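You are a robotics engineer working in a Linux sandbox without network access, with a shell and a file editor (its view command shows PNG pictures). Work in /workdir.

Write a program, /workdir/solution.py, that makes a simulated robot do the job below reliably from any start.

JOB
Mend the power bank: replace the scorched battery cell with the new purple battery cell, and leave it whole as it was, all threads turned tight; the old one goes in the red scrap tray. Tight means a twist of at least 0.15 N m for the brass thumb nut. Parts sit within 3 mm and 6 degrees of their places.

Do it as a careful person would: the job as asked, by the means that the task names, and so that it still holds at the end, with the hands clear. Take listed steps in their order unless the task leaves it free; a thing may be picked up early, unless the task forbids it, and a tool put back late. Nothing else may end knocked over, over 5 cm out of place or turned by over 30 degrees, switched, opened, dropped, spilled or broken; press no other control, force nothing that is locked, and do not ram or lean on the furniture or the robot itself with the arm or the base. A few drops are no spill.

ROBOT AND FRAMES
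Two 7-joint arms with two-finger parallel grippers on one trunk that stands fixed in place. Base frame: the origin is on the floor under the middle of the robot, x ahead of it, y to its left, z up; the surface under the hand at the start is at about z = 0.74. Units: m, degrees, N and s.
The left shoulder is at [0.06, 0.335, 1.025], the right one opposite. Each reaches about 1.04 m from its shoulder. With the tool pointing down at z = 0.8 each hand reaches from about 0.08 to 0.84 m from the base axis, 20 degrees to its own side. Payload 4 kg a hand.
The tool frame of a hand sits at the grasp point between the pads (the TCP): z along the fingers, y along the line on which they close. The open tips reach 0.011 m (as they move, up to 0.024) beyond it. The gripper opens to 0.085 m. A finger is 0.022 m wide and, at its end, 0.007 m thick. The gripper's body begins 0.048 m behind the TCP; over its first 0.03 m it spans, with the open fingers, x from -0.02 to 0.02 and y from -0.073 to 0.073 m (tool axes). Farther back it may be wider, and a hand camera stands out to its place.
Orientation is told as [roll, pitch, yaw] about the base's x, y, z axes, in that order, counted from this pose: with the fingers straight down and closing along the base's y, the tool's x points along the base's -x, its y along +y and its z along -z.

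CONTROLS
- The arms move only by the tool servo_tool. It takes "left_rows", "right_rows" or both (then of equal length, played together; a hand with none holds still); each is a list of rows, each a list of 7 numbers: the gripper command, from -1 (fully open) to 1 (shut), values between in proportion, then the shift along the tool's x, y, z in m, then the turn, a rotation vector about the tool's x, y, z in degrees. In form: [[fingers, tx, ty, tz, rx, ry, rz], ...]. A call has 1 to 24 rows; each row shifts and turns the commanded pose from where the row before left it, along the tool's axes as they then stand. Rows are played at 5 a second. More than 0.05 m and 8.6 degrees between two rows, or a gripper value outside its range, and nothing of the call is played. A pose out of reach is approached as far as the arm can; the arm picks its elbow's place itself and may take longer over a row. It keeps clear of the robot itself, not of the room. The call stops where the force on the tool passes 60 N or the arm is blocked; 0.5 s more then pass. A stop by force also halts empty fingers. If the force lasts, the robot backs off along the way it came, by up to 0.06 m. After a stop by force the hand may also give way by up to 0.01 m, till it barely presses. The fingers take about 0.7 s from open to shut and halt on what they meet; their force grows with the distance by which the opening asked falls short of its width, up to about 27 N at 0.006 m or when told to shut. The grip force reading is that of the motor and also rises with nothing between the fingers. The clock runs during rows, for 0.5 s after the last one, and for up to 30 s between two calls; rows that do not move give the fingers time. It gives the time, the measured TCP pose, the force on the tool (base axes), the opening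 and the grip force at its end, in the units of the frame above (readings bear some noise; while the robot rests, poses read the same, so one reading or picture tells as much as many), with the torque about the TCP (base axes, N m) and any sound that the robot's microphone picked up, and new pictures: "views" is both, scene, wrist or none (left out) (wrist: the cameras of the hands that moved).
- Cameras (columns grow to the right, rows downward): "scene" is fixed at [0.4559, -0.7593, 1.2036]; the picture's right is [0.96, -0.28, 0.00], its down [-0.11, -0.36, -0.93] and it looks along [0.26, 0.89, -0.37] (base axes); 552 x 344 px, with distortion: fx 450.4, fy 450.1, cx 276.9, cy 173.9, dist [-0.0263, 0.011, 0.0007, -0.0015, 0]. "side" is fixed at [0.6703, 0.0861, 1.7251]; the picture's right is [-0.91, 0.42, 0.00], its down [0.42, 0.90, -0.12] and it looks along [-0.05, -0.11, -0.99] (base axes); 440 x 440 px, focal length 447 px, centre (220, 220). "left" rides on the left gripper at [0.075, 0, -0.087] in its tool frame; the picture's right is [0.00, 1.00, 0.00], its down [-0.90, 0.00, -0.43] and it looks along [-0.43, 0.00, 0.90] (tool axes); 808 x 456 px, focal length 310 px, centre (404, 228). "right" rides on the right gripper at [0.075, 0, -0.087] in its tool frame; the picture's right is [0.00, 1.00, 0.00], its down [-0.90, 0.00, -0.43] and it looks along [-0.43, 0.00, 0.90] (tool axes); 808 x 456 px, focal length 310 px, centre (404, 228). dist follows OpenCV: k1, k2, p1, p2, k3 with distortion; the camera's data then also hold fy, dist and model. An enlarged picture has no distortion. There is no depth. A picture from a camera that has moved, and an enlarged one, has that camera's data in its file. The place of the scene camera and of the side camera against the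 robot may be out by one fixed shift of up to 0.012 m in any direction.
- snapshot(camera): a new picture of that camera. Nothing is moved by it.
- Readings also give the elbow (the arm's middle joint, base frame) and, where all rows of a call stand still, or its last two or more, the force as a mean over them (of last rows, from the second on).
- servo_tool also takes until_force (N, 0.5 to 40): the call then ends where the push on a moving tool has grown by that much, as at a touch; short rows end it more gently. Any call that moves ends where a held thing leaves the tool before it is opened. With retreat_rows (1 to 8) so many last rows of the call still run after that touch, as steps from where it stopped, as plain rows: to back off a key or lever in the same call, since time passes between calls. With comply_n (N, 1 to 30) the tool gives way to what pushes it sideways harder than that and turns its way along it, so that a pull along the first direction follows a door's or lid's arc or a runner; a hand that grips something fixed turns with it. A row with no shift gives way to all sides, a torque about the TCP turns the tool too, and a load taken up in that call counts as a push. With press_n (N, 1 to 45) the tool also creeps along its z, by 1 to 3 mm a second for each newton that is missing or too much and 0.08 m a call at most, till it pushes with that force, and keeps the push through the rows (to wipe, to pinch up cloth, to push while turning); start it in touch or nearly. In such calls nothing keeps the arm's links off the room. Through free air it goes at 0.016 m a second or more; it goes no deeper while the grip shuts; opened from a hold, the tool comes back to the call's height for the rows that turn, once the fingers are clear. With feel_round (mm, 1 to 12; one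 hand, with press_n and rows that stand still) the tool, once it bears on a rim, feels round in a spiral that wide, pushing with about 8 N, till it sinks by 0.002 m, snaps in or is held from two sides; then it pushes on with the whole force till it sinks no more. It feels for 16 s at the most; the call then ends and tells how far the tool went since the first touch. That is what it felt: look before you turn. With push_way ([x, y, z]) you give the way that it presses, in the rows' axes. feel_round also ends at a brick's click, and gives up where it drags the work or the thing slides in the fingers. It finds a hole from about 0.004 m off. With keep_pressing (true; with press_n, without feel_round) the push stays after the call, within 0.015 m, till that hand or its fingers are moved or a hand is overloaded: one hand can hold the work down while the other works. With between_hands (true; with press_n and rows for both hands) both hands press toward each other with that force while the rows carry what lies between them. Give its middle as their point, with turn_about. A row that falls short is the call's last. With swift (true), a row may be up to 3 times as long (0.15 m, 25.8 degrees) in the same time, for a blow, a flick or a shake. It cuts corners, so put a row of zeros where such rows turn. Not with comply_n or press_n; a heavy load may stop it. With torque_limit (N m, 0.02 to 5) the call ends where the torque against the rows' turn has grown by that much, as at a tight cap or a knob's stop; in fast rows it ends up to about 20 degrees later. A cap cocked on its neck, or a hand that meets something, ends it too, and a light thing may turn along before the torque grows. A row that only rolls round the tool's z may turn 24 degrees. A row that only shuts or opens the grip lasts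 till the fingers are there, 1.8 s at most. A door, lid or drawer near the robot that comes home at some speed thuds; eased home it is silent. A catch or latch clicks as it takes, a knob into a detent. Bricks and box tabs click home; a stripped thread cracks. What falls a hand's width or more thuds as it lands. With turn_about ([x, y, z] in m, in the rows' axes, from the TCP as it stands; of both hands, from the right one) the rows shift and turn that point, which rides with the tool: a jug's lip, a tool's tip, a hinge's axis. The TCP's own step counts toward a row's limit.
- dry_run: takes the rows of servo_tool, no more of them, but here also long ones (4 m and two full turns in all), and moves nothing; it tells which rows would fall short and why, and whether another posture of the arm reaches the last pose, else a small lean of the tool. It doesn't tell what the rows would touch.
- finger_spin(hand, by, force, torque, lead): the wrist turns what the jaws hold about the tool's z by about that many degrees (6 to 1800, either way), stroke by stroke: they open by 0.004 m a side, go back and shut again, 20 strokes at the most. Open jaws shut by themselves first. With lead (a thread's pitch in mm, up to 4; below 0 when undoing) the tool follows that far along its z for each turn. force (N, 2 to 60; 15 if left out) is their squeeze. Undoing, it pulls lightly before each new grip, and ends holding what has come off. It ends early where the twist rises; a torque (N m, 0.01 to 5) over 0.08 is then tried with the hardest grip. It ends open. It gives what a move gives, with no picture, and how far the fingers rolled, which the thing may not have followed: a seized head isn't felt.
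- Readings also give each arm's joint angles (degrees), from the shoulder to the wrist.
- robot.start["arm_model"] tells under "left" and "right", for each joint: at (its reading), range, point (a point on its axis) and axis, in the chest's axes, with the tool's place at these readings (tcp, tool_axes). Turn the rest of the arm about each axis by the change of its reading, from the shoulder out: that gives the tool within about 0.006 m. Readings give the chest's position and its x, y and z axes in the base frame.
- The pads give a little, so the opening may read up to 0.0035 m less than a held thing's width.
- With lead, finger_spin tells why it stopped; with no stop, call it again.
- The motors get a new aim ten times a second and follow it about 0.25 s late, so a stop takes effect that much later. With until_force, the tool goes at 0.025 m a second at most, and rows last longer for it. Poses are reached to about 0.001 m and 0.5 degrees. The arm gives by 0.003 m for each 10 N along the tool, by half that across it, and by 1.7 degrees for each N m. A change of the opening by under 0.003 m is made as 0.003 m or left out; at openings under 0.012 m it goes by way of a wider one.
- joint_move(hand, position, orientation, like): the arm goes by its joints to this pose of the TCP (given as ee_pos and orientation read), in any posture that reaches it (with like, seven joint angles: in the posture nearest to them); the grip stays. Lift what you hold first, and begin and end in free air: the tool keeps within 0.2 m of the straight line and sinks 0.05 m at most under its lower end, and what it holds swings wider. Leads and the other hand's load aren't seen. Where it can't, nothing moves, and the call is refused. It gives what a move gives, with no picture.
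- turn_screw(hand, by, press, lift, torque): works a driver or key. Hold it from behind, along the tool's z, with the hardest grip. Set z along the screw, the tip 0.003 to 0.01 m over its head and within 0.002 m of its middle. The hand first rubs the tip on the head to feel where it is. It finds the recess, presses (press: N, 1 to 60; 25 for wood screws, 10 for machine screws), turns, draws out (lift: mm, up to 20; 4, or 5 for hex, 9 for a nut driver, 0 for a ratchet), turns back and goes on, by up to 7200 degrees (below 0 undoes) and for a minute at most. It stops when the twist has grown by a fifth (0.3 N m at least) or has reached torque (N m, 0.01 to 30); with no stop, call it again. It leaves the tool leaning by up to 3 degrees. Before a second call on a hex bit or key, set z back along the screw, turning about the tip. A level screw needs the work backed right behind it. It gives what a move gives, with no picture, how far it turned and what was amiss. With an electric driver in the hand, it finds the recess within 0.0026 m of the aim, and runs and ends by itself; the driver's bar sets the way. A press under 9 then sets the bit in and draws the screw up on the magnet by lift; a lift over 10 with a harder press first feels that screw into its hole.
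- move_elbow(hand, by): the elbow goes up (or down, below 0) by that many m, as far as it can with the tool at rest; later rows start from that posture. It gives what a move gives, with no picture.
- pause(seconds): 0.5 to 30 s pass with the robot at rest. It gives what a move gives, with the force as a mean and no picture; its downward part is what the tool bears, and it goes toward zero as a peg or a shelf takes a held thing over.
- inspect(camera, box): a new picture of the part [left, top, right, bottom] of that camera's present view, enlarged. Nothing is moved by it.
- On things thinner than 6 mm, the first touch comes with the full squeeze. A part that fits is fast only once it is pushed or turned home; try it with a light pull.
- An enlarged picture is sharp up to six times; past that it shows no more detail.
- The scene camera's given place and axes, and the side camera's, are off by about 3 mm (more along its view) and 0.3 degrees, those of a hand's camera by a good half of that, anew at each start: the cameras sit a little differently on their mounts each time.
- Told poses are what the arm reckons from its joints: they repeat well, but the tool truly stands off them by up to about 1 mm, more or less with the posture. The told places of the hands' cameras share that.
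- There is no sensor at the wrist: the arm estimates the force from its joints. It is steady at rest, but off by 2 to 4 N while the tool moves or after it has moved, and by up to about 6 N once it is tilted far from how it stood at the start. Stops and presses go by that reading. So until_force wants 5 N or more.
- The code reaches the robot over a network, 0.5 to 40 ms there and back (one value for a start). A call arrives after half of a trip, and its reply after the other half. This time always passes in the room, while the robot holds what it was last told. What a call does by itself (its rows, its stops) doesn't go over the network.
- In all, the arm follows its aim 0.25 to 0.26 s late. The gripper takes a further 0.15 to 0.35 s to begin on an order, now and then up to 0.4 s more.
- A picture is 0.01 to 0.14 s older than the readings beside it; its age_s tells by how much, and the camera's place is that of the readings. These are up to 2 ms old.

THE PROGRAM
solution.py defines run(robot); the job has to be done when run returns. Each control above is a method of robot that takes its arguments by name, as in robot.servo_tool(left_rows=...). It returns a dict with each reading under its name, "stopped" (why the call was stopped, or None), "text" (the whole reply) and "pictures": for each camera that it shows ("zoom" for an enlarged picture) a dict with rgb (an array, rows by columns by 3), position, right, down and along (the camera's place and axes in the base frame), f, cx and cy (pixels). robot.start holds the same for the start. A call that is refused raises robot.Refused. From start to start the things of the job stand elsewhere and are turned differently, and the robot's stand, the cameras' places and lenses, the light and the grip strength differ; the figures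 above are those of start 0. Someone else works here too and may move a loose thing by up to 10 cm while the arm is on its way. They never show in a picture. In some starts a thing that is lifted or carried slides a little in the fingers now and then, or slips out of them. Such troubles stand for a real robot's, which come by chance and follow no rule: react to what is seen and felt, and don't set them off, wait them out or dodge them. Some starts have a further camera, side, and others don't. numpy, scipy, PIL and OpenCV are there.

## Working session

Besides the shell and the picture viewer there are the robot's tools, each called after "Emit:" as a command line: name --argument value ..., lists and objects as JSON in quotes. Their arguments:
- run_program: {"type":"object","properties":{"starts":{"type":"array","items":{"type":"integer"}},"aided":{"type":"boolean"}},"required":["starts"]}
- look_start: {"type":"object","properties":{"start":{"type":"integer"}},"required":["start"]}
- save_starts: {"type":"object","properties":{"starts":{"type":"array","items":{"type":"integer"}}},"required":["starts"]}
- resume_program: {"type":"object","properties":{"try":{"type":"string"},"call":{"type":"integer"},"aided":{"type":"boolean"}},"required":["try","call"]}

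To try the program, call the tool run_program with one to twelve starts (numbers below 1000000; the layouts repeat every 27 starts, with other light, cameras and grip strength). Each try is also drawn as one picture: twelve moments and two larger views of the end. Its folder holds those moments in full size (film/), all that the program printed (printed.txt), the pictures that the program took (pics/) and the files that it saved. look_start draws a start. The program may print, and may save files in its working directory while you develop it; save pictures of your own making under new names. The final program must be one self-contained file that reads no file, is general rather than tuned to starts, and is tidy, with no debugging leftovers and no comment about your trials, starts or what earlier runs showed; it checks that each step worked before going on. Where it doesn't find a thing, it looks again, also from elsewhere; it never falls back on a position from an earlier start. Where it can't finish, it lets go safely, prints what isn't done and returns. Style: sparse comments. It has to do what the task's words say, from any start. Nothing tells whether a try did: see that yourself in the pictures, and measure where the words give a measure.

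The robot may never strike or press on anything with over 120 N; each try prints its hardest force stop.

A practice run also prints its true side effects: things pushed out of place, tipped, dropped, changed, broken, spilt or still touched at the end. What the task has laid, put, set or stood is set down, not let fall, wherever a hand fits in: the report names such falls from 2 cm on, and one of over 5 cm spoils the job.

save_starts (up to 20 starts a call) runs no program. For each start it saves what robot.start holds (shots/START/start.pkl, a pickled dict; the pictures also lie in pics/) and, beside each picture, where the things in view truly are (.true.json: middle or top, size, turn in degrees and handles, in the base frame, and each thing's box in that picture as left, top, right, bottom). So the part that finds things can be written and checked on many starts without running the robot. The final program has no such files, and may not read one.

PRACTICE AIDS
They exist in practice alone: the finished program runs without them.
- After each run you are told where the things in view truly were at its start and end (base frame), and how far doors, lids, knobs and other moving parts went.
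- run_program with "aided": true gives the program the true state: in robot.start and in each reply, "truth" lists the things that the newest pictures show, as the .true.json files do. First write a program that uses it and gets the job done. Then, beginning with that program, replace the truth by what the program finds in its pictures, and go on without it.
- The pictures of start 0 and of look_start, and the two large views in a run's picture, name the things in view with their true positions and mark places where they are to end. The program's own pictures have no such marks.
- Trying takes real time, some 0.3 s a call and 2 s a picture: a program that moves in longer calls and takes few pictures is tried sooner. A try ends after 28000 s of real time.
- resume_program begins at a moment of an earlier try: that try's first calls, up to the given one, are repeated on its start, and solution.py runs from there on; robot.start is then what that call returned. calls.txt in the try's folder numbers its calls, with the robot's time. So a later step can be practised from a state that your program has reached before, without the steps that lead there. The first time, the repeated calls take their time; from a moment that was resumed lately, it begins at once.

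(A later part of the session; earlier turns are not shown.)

View /tmp/m.png

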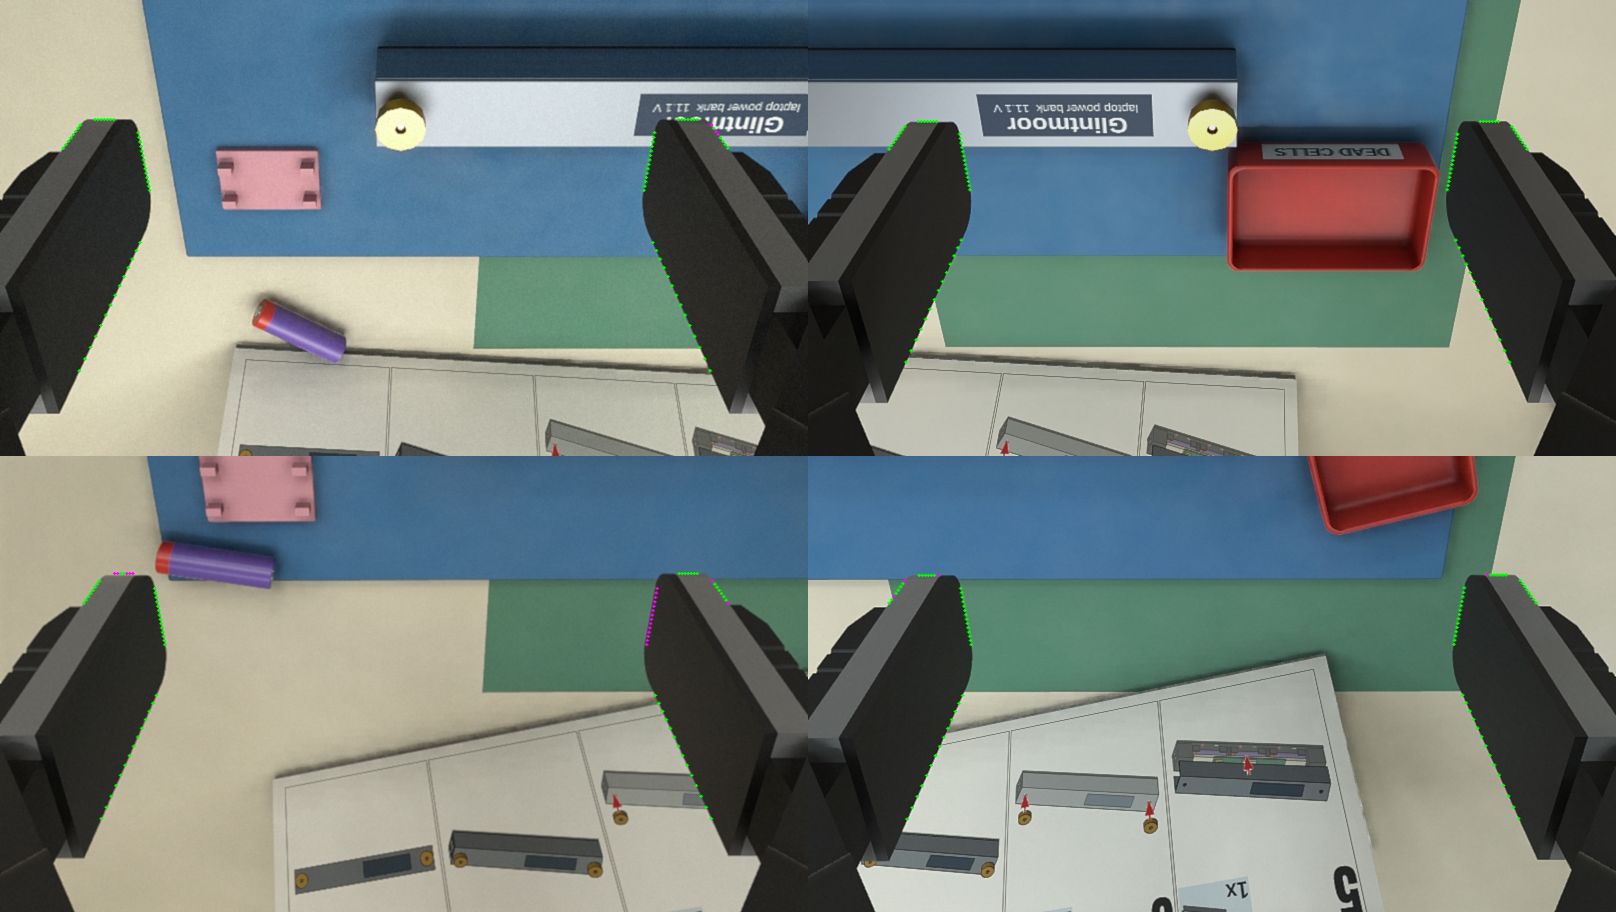

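```bash
cd /workdir && ls -la . src && cat src/a_geom.py src/b_shape.py src/d_view.py
```

```text
.:
total 68
drwxr-xr-x  7 agent agent 4096 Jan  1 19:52 .
drwxr-xr-x 22 root  root  4096 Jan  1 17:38 ..
-rw-r--r--  1 agent agent 3740 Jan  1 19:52 dev.py
-rw-r--r--  1 agent agent 1151 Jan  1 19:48 e1.py
-rw-r--r--  1 agent agent 1616 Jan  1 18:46 lib0.py
-rw-r--r--  1 agent agent 2700 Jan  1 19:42 lib1.py
-rw-r--r--  1 agent agent 1146 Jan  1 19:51 m1.py
-rw-r--r--  1 agent agent 2098 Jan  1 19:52 m2.py
-rw-r--r--  1 agent agent  659 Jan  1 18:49 mont.py
drwxr-xr-x  2 agent agent 4096 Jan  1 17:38 pics
drwxr-xr-x 18 agent agent 4096 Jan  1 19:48 runs
drwxr-xr-x 29 agent agent 4096 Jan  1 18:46 shots
-rw-r--r--  1 agent agent 3851 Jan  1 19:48 solution.py
drwxr-xr-x  2 agent agent 4096 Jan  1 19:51 src
drwxr-xr-x  3 agent agent 4096 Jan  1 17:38 start0
-rw-r--r--  1 agent agent  551 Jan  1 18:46 summ.py

src:
total 24
drwxr-xr-x 2 agent agent 4096 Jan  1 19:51 .
drwxr-xr-x 7 agent agent 4096 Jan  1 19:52 ..
-rw-r--r-- 1 agent agent 1841 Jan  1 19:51 a_geom.py
-rw-r--r-- 1 agent agent 2753 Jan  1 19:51 b_shape.py
-rw-r--r-- 1 agent agent 7108 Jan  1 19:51 d_view.py
"""Swap the scorched cell of the power bank for the new one and close the bank again.

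Every thing is found in the hand cameras by fitting its edges. Shapes are given in mm in the
thing's own frame: x across, y along (the cells' plus ends point to -y), z up.
"""
import itertools

import cv2
import numpy as np
from scipy import ndimage
from scipy.spatial.transform import Rotation

MM = 0.001
TABLE_Z = 0.74
MAT_THICKNESS = 5 * MM
X, Y, Z = np.eye(3)


class Failed(Exception):
    pass


# ---------------------------------------------------------------- poses

def pose(position=(0, 0, 0), axes=np.eye(3)):
    T = np.eye(4)
    T[:3, :3], T[:3, 3] = axes, position
    return T


def turn(axis, degrees):
    return pose(axes=Rotation.from_rotvec(np.radians(degrees) * np.asarray(axis, float)).as_matrix())


def shift(x=0.0, y=0.0, z=0.0):
    """A shift given in mm."""
    return pose(np.array([x, y, z], float) * MM)


def twist(v):
    return pose(v[:3], Rotation.from_rotvec(v[3:]).as_matrix())


def untwist(T):
    return np.r_[T[:3, 3], Rotation.from_matrix(T[:3, :3]).as_rotvec()]


def inv(T):
    return pose(-T[:3, :3].T @ T[:3, 3], T[:3, :3].T)


def apply(T, points):
    return np.asarray(points) @ T[:3, :3].T + T[:3, 3]


def wrap(degrees):
    return (degrees + 180) % 360 - 180


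def yaw_of(T):
    """Heading of a thing or a hand, from its y axis."""
    return np.degrees(np.arctan2(-T[0, 1], T[1, 1]))


def tilt_of(T):
    return np.degrees(np.arccos(np.clip(T[2, 2], -1, 1)))


def level(x, y, z, yaw=0.0):
    return pose((x, y, z)) @ turn(Z, yaw)


def levelled(T):
    return level(*T[:3, 3], yaw_of(T))


def distance(A, B):
    return np.linalg.norm(A[:3, 3] - B[:3, 3])


def spread(mm, degrees):
    return np.r_[np.broadcast_to(mm, 3) * MM, np.radians(np.broadcast_to(degrees, 3))]


DOWN = turn(Y, 180)


# ---------------------------------------------------------------- shapes

class Shape:
    """Edges to look for, and the solid boxes that hide them."""

    def __init__(self, spacing=2.5):
        self.spacing = spacing
        self.points, self.tangents = np.zeros((0, 3)), np.zeros((0, 3))
        self.solids = np.zeros((0, 2, 3))
        self.rods = []

    def _add(self, points, tangents):
        self.points = np.vstack([self.points, points * MM])
        self.tangents = np.vstack([self.tangents, np.broadcast_to(tangents, points.shape)])

    def line(self, a, b, spacing=None):
        a, b = np.array(a, float), np.array(b, float)
        length = np.linalg.norm(b - a)
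        n = max(2, int(length / (spacing or self.spacing)))
        self._add(a + np.outer((np.arange(n) + 1) / (n + 1), b - a), (b - a) / length)

    def rect(self, xs, ys, z, spacing=None):
        for x in xs:
            self.line((x, ys[0], z), (x, ys[1], z), spacing)
        for y in ys:
            self.line((xs[0], y, z), (xs[1], y, z), spacing)

    def ring(self, centre, radius, n=16, a=X, b=Y):
        t = np.arange(n)[:, None] * 2 * np.pi / n
        self._add(np.array(centre) + radius * (np.cos(t) * a + np.sin(t) * b), np.cos(t) * b - np.sin(t) * a)

    def solid(self, xs, ys, zs):
        self.solids = np.vstack([self.solids, np.sort([xs, ys, zs]).T[None] * MM])

    def box(self, xs, ys, zs, spacing=None):
        self.solid(xs, ys, zs)
        self.rect(xs, ys, zs[1], spacing)

    def rod(self, a, b, radius, n):
        """A cylinder, whose outline depends on the eye."""
        self.rods.append((np.linspace(a, b, n) * MM, radius * MM))

    def edges(self, eye):
        points, tangents = [self.points], [self.tangents]
        for axis, radius in self.rods:
            t = (axis[-1] - axis[0]) / np.linalg.norm(axis[-1] - axis[0])
            out = eye - axis[0]
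            out -= (out @ t) * t
            c = min(radius / np.linalg.norm(out), 1)
            out /= np.linalg.norm(out)
            for side in (-1, 1):
                points.append(axis + radius * (c * out + side * np.sqrt(1 - c * c) * np.cross(t, out)))
                tangents.append(np.tile(t, (len(axis), 1)))
        return np.vstack(points), np.vstack(tangents)

    def hides(self, points, eye, margin):
        if not len(self.solids):
            return np.zeros(len(points), bool)
        ray = (eye - points)[:, None]
        ray = np.where(np.abs(ray) < 1e-9, 1e-9, ray)
        t0 = (self.solids[:, 0] - margin - points[:, None]) / ray
        t1 = (self.solids[:, 1] + margin - points[:, None]) / ray
        enter, leave = np.minimum(t0, t1).max(2), np.maximum(t0, t1).min(2)
        return ((enter < leave) & (leave > 0) & (enter < 1)).any(1)


# ---------------------------------------------------------------- pictures and edge fitting

class View:
    """A picture with its camera's pose, and the things known to stand in the way."""

    def __init__(self, picture, camera, blockers=()):
        self.rgb, self.camera, self.blockers = picture["rgb"], camera, list(blockers)
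        self.f, self.centre = picture["f"], np.array([picture["cx"], picture["cy"]]) - 0.5
        self.size = np.array(self.rgb.shape[1::-1])
        self.tone = cv2.GaussianBlur(16 * np.sqrt(self.rgb.astype(np.float32) + 6), (0, 0), 0.8)
        self.gx = cv2.Sobel(self.tone, -1, 1, 0, scale=1 / 8)
        self.gy = cv2.Sobel(self.tone, -1, 0, 1, scale=1 / 8)
        self.grain = max(0.25, float(np.median(np.linalg.norm(self.gx[::4, ::4], axis=2))))
        self._maps = {}

    def project(self, points):
        q = apply(inv(self.camera), points)
        return q[..., :2] / np.maximum(q[..., 2:], 1e-3) * self.f + self.centre

    def on_plane(self, pixel, z):
        ray = self.camera[:3, :3] @ np.r_[(np.asarray(pixel) - self.centre) / self.f, 1]
        return self.camera[:3, 3] + ray * (z - self.camera[2, 3]) / ray[2]

    def scale(self, point):
        """Pixels to the mm at a point."""
        return self.f * MM / max(apply(inv(self.camera), point)[2], 0.03)

    def clear(self, points, others=()):
        uv = self.project(points)
        seen = ((uv > 4) & (uv < self.size - 5)).all(1)
        for shape, T in [*self.blockers, *others]:
            seen &= ~shape.hides(apply(inv(T), points), apply(inv(T), self.camera[:3, 3]), 1.2 * MM)
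        return seen

    def edges(self, shape, T, others=()):
        """The shape's edge points in sight (own frame), and their normals in the picture."""
        eye = apply(inv(T), self.camera[:3, 3])
        points, tangents = shape.edges(eye)
        seen = self.clear(apply(T, points), others) & ~shape.hides(points, eye, -0.2 * MM)
        points, tangents = points[seen], tangents[seen]
        t = self.project(apply(T, points + tangents * 1e-4)) - self.project(apply(T, points))
        t /= np.linalg.norm(t, axis=1, keepdims=True) + 1e-12
        return points, np.c_[-t[:, 1], t[:, 0]]

    def edge_maps(self, blur):
        """How clearly an edge runs near each pixel, for eight directions."""
        if blur not in self._maps:
            xx, xy, yy = ((a * b).sum(2) for a, b in ((self.gx, self.gx), (self.gx, self.gy), (self.gy, self.gy)))
            maps = []
            for a in np.arange(8) * np.pi / 8:
                across = np.maximum((xx - yy) * np.cos(2 * a) + 2 * xy * np.sin(2 * a), 0)
                m = across ** 2 / ((xx + yy + 1e-6) * (xx + yy + (3.5 * self.grain) ** 2))
                m = cv2.dilate(m.astype(np.float32), np.ones((blur, blur), np.uint8))
                maps.append(cv2.GaussianBlur(m, (0, 0), 0.4 * blur))
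            self._maps[blur] = np.array(maps)
        return self._maps[blur]

    def nearest_edges(self, uv, normals, reach):
        """Offsets along the normals to the best edge within reach, and whether there is one."""
        steps = np.linspace(-reach, reach, 2 * int(2 * reach) + 3)
        along = np.c_[normals[:, 1], -normals[:, 0]]
        across = sideways = 0
        for k in (-1.5, 0, 1.5):
            at = ((uv + k * along)[:, None] + steps[:, None] * normals[:, None]).astype(np.float32)
            gx, gy = (cv2.remap(g, at[..., 0], at[..., 1], cv2.INTER_CUBIC, borderMode=cv2.BORDER_REPLICATE)
                      for g in (self.gx, self.gy))
            across = across + (gx * normals[:, :1, None] + gy * normals[:, 1:, None]) / 3
            sideways = sideways + (gx * along[:, :1, None] + gy * along[:, 1:, None]) / 3
        m, sideways = np.linalg.norm(across, axis=2), np.linalg.norm(sideways, axis=2)
        mid = m[:, 1:-1]
        peak = (mid > m[:, :-2]) & (mid >= m[:, 2:]) & (mid > 2.5 * self.grain) & (mid > 2 * sideways[:, 1:-1])
        merit = peak * np.sqrt(mid) * np.exp(-0.8 * (steps[1:-1] / reach) ** 2)
        i, best = np.arange(len(uv)), merit.argmax(1) + 1
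        a, b, c = m[i, best - 1], m[i, best], m[i, best + 1]
        fraction = np.clip(0.5 * (a - c) / np.minimum(a - 2 * b + c, -1e-6), -0.5, 0.5)
        return steps[best] + fraction * (steps[1] - steps[0]), merit.max(1) > 0


def search(shape, T, view, shifts, turns, step, others=()):
    """The pose with the best edge match on a grid.

    shifts: two (axis, range in mm) pairs; turns: (axis, angles), all in the shape's frame.
    """
    maps = view.edge_maps(2 * int(0.5 * step * view.scale(T[:3, 3])) + 1)
    (a, ra), (b, rb) = shifts
    grid = np.array([(u * a + v * b) * MM for u in np.arange(-ra, ra + 1e-6, step)
                     for v in np.arange(-rb, rb + 1e-6, step)])
    to_camera = inv(view.camera)
    moves = (grid @ (to_camera @ T)[:3, :3].T).astype(np.float32)
    best = (0.0, T)
    for angle in turns[1]:
        turned = turn(turns[0], angle)
        points, normals = view.edges(shape, T @ turned, others)
        if len(points) < 12:
            continue
        keep = slice(None, None, 1 + len(points) // 260)
        direction = np.round(np.arctan2(normals[keep, 1], normals[keep, 0]) / np.pi * 8).astype(int) % 8
        q = apply(to_camera @ T @ turned, points[keep]).astype(np.float32) + moves[:, None]
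        uv = np.clip(q[..., :2] / q[..., 2:] * view.f + view.centre + 0.5, 0, view.size - 1).astype(np.int32)
        score = maps[direction, uv[..., 1], uv[..., 0]].mean(1)
        if score.max() > best[0]:
            best = (float(score.max()), T @ pose(grid[score.argmax()]) @ turned)
    return best


def refine(shape, T, views, slack, others=(), reaches=(1.6, 1.1, 0.7, 0.5, 0.5), anchor=None):
    """Fit the pose to the nearest edges. Returns it with the share of edge points that were met."""
    anchor = T if anchor is None else anchor
    met = 0.0
    for reach in reaches:
        matches, total = [], 0
        for view in views:
            points, normals = view.edges(shape, T, others)
            total += len(points)
            if len(points):
                scale = view.scale(apply(T, points).mean(0))
                uv = view.project(apply(T, points))
                offset, found = view.nearest_edges(uv, normals, max(1.5, reach * scale))
                target = (uv * normals).sum(1) + offset
                matches.append((view, points[found], normals[found], target[found], max(0.45, 0.2 * reach * scale)))
        if sum(len(m[1]) for m in matches) < 10:
            return T, 0.0

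        def misfit(P):
            return np.concatenate([((v.project(apply(P, p)) * n).sum(1) - t) / s for v, p, n, t, s in matches])

        for _ in range(4):
            r = misfit(T)
            J = np.array([(misfit(T @ twist(1e-6 * e)) - r) / 1e-6 for e in np.eye(6)]).T
            w = 0.25 / (1 + (r / 1.5) ** 2) ** 2
            away = untwist(inv(anchor) @ T)
            T = T @ twist(-np.linalg.solve((J.T * w) @ J + np.diag(slack ** -2.0), (J.T * w) @ r + away / slack ** 2))
        met = float((np.abs(misfit(T)) < 2).sum() / total)
    return T, met
```

```bash
cd /workdir && cat dev.py && cat lib1.py && cat m2.py && cat e1.py && nproc && free -g
```

```text
import glob,json,pickle,sys
from PIL import Image
for f in sorted(glob.glob('/workdir/src/[a-y]_*.py')): exec(compile(open(f).read(),f,'exec'))
np.set_printoptions(precision=3,suppress=True,linewidth=200)
def load(f):
    d=json.load(open(f[:-4]+'.json'));d['rgb']=np.array(Image.open(f).convert('RGB'));return d
def told(p):
    A=np.array([p['right'],p['down'],p['along']]).T
    return pose(p['position'],Rotation.from_matrix(A).as_matrix())
def draw(view,items,k=1):
    im=cv2.resize(view.rgb,None,fx=k,fy=k,interpolation=cv2.INTER_CUBIC)
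    for shape,T in items:
        p,n=view.edges(shape,T)
        if not len(p): continue
        uv=view.project(apply(T,p))
        off,found=view.nearest_edges(uv,n,max(1.5,0.3*view.scale(apply(T,p).mean(0))))
        for u,f in zip(uv,found): cv2.circle(im,tuple(int(x) for x in np.round(((u+.5)*k-.5)*16)),16,(0,255,0) if f else (255,0,255),-1,cv2.LINE_AA,4)
    return im
def save(ims,f='/tmp/m.png',cols=2,w=None):
    if w: ims=[cv2.resize(i,(w,int(i.shape[0]*w/i.shape[1])),interpolation=cv2.INTER_AREA) for i in ims]
    h=max(i.shape[0] for i in ims);w=max(i.shape[1] for i in ims)
    M=Image.new('RGB',(w*cols,h*((len(ims)+cols-1)//cols)))
    for k,i in enumerate(ims): M.paste(Image.fromarray(i),((k%cols)*w,(k//cols)*h))
    M.save(f)
def sh(T): return np.r_[T[:3,3]*1000,Rotation.from_matrix(T[:3,:3]).as_euler('xyz',degrees=True)].round(2)
NOMINAL=pose([0.075,0,-0.0866],np.array([[0,1,0],[-np.cos(np.radians(25.5)),0,-np.sin(np.radians(25.5))],[-np.sin(np.radians(25.5)),0,np.cos(np.radians(25.5))]]).T)
def ext(g): return 0.0102+np.sqrt(0.05715**2-(0.0376-(0.085-g)/2)**2)-0.043
def grip_block(g):
    s=Shape();e=ext(g)*1000;h=g*500
    for k in(-1,1):
        s.solid((-11,11),(k*h,k*(h+8)),(e-38,e));s.solid((-8,8),(k*h,k*(h+17)),(e-45,e-8))
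        s.solid((-14,14),(k*h,k*(h+26)),(e-70,e-35));s.solid((-20,20),(k*(h*.5+5),k*(h*.5+58)),(-100,-34))
    s.solid((-20,20),(-60,60),(-100,-55))
    return s
def bundle(x0,prior,scene,reaches=(2,1.2,.8,.5,.4,.4),verbose=False):
    """scene(x)-> list of (view,camera,shape,T)"""
    keys=list(x0);x=np.array([x0[k] for k in keys],float);a=x.copy();sg=np.array([prior.get(k,2.) for k in keys])
    for reach in reaches:
        M=[]
        for v,cam,s,T in scene(dict(zip(keys,x))):
            v.camera=cam;eye=apply(inv(T),cam[:3,3]);p,t=s.edges(eye)
            idx=np.where(v.clear(apply(T,p))&~s.hides(p,eye,-.2*MM))[0]
            if not len(idx): M.append(None);continue
            p,n=v.edges(s,T);sc=v.scale(apply(T,p).mean(0));uv=v.project(apply(T,p))
            o,f=v.nearest_edges(uv,n,max(1.5,reach*sc))
            M.append((idx[f],n[f],((uv*n).sum(1)+o)[f],max(.45,.2*reach*sc),sc))
        def res(x,mm=False):
            r=[]
            for (v,cam,s,T),m in zip(scene(dict(zip(keys,x))),M):
                if m is None: continue
                v.camera=cam;p,_=s.edges(apply(inv(T),cam[:3,3]))
                r.append(((v.project(apply(T,p[m[0]]))*m[1]).sum(1)-m[2])/(m[4] if mm else m[3]))
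            return r if mm else np.concatenate(r)
        for _ in range(3):
            r=res(x);J=np.array([(res(x+1e-4*e)-r)/1e-4 for e in np.eye(len(x))]).T
            w=.25/(1+(r/1.5)**2)**2;H=(J.T*w)@J+np.diag(sg**-2.)
            x=x-np.linalg.solve(H,(J.T*w)@r+(x-a)/sg**2)
    if verbose: print('median mm',[round(float(np.median(abs(r))),2) for r in res(x,True) if len(r)])
    return dict(zip(keys,x)),dict(zip(keys,np.sqrt(np.diag(np.linalg.inv(H)))))
def tw(x,n): return twist(np.r_[[x[n+k]*MM for k in'xyz'],np.radians([x[n+k] for k in'abc'])])
def six(n,v=(0,)*6): return {n+k:w for k,w in zip('xyzabc',v)}
def pp(x,skip=()): print(' '.join(f'{k}={v:.2f}' for k,v in x.items() if k not in skip))
import numpy as np, cv2, json, pickle
from scipy.spatial.transform import Rotation as Rot
R0=np.diag([-1.,1,-1])
LOG=open('log.txt','w')
def log(*a): print(*a,file=LOG,flush=True)
np.set_printoptions(precision=4,suppress=True,linewidth=200)
def ori(roll=0,pitch=0,yaw=0): return Rot.from_euler('xyz',[roll,pitch,yaw],degrees=True).as_matrix()@R0
def ext(g): return 0.0105+np.sqrt(0.05715**2-(0.0376-(0.085-g)/2)**2)-0.043
class Arm:
    def __init__(s,robot,name):
        s.r=robot;s.n=name;s.take(robot.start);s.cp,s.cR=s.p.copy(),s.R.copy();s.g=1-2*min(s.gap,0.085)/0.085
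    def take(s,rep):
        s.rep=rep
        s.p=np.array(rep[s.n+'_ee_pos']);s.R=ori(*rep[s.n+'_orientation'])
        s.gap=rep[s.n+'_finger_gap'];s.F=np.array(rep[s.n+'_force'])
        return rep
    def pr(s,tag):
        r=s.rep;log(tag,r['time'],s.p,r[s.n+'_orientation'],'F',s.F,'T',r[s.n+'_wrist_torque'],'gap',s.gap,r[s.n+'_grasp_force'],(r['stopped'] or '')[:90],r.get('sound',''))
    def go(s,p,R=None,step=0.04,**kw):
        p=np.array(p,float);R=s.cR if R is None else R
        rv=Rot.from_matrix(s.cR.T@R).as_rotvec()
        n=max(1,int(np.ceil(max(np.linalg.norm(p-s.cp)/step,np.degrees(np.linalg.norm(rv))/8))))
        fr=[1/n]*n
        if 'until_force' not in kw: fr=fr[:-1]+[0.7/n,0.3/n]
        rows=[];Rc=s.cR
        for f in fr:
            rows.append([float(x) for x in [s.g,*(Rc.T@((p-s.cp)*f)),*np.degrees(rv*f)]])
            Rc=Rc@Rot.from_rotvec(rv*f).as_matrix()
        for i in range(0,len(rows),24):
            rep=s.take(s.r.servo_tool(**{s.n+'_rows':rows[i:i+24]},**kw))
            if rep['stopped'] or 'out of reach' in rep['text']:
                s.cp,s.cR=s.p.copy(),s.R.copy()
                if 'out of reach' in rep['text']: log('OUT OF REACH',p)
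                return rep
        s.cp,s.cR=p,R
        return rep
    def grip(s,g,n=1):
        s.g=g
        return s.take(s.r.servo_tool(**{s.n+'_rows':[[g,0,0,0,0,0,0]]*n}))
    def width(s,w): return s.grip(float(np.clip(1-2*w/0.085,-1,1)))
    def snap(s,tag=''):
        rep=s.r.snapshot(camera=s.n);p=rep['pictures'][s.n];s.pic=p
        log('snap',tag,s.R.T@(p['position']-s.p),s.R.T@p['along'],s.R.T@p['right'])
        return rep
    def zoom(s,X,k):
        p=s.pic;d=np.array(X)-p['position'];u=p['cx']+p['f']*(d@p['right'])/(d@p['along']);v=p['cy']+p['f']*(d@p['down'])/(d@p['along'])
        w,h=404/k,228/k;u=np.clip(u,w,808-w);v=np.clip(v,h,456-h)
        return s.r.inspect(camera=s.n,box=[int(u-w),int(v-h),int(u+w),int(v+h)])
def truth(rep,*names):
    for t in rep['truth']:
        if any(n in t['name'] for n in names): log('   ',t['name'],t.get('centre'),t['yaw'],t.get('tilt'),t.get('foot_top_z'))
exec(open('dev.py').read())
def nut(R,r):
    s=Shape(1.93);c=[(R*np.cos(a),R*np.sin(a),13) for a in np.arange(13)*np.pi/6]
    for a,b in zip(c,c[1:]): s.line(a,b)
    s.ring((0,0,13),r,16);return s
def fing(x):
    s=Shape(.93)
    for k in(-1,1):
        y=k*x['h'];e=x['e'];w=x['w']
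        s.line((-w+4.1,y,e),(w-4.1,y,e),.93);s.line((-w,y,e-5.3),(-w,y,e-33),1.93)
        s.line((x['w2'],k*(x['h']+x['t']),e-4.3),(x['w2'],k*(x['h']+x['t']),e-12),.93)
        s.line((x['c'],k*(x['h']+2),e-x['d']),(x['c'],k*(x['h']+6),e-x['d']),.53)
    return s
ims=[];out={}
for st in (0,8,9,13):
  d=pickle.load(open(f'runs/010_start{st}/cal.pkl','rb'))
  nuts=sorted([t['centre'] for t in d['truth'] if 'nut' in t['name']],key=lambda c:c[1])
  for n,c in (('right',nuts[0]),('left',nuts[1])):
    ps=[d[f'{n}_rotz{k}'] for k in range(4)]
    tools=[told(p)@inv(NOMINAL) for p in ps]
    vs=[View(p,told(p),[(grip_block(p['gap']),t)]) for p,t in zip(ps,tools)]
    N=pose([c[0],c[1],0.784])
    sc,N=search(nut(12.4,2.7),N,vs[0],((X,4),(Y,4)),(Z,range(0,30,5)),.3)
    def scene(x): return [(v,t@tw(x,'m')@NOMINAL,nut(x['R'],x['r']),N@tw(x,'n')) for v,t in zip(vs,tools)]
    x0={**six('m'),**six('n'),'R':12.4,'r':2.7}
    pr={'mx':2,'my':2,'mz':2,'ma':.15,'mb':.15,'mc':.15,'nz':.05,'na':.1,'nb':.1,'nc':10,'R':.003,'r':.3}
    x0['R']=12.42
    x,sg=bundle(x0,pr,scene,reaches=(3,2,1.2,.8,.5,.4),verbose=True)
    Nn=N@tw(x,'n');print(st,n,round(sc,2),'nut err',(Nn[:3,3]-[c[0],c[1],.784])*1000,'touch',round(d[n+'_touch'][2]-.797,4),'camTCP-read',np.mean([t[:3,3]-p['tcp'] for t,p in zip(tools,ps)],0)*1000);pp(x,[k for k in x if k[0]=='n'])
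    p=d[n+'_tips'];v=View(p,inv(told(p)@inv(NOMINAL))@told(p));cam=tw(x,'m')@NOMINAL
    f0={'h':42.6,'e':10.5,'w':11,'w2':11,'t':7,'c':10,'d':.3,'ox':0,'oy':0}
    def scene2(f): return [(v,cam,fing(f),shift(f['ox'],f['oy'],0))]
    f,sg=bundle(f0,{'h':.01,'w':.01,'w2':.01,'c':.01,'t':1,'d':1},scene2,verbose=True);pp(f)
    out[st,n]=x
    ims.append(draw(v,[(fing(f),shift(f['ox'],f['oy'],0))]))
pickle.dump(out,open('/tmp/mounts.pkl','wb'))
save(ims[:4])
def run(robot):
    R=Arm(robot,'right');L=Arm(robot,'left')
    T=robot.start['truth']
    nuts=sorted([t['centre'] for t in T if 'nut' in t['name']],key=lambda c:c[1])
    out={}
    def keep(a,tag,rep):
        p=rep['pictures'].get('zoom') or rep['pictures'][a.n]
        out[a.n+'_'+tag]=dict(p,tcp=a.p,R=a.R,gap=a.gap,q=a.rep[a.n+'_joint angles'])
    L.go([0.42,0.42,1.05])
    for a,n in ((R,nuts[0]),(L,nuts[1])):
        a.go([0.53,n[1],1.0]);a.grip(-1,2)
        keep(a,'over',a.snap())
        keep(a,'tips',robot.inspect(camera=a.n,box=[224,220,584,423]))
        a.go([n[0],n[1],0.85])
        a.width(0.04)
        a.go([n[0],n[1],0.83])
        sg=-1 if a.rep[a.n+'_joint angles'][6]>0 else 1
        for k in range(4):
            a.go(a.cp,ori(0,0,sg*90*k));a.grip(a.g,2)
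            keep(a,f'rot{k}',a.snap());keep(a,f'rotz{k}',a.zoom([n[0],n[1],0.79],3))
        a.grip(1)
        a.go([n[0],n[1],0.81],until_force=5);a.pr('touch');out[a.n+'_touch']=a.p
        a.go([n[0],n[1],0.86])
        a.go(a.cp,ori(0,0,sg*135));a.go([0.42,0.42*(1 if a is L else -1),1.0],ori())
    out['truth']=T
    pickle.dump(out,open('cal.pkl','wb'))
2
               total        used        free      shared  buff/cache   available
Mem:               3           0           3           0           0           3
Swap:              0           0           0
```

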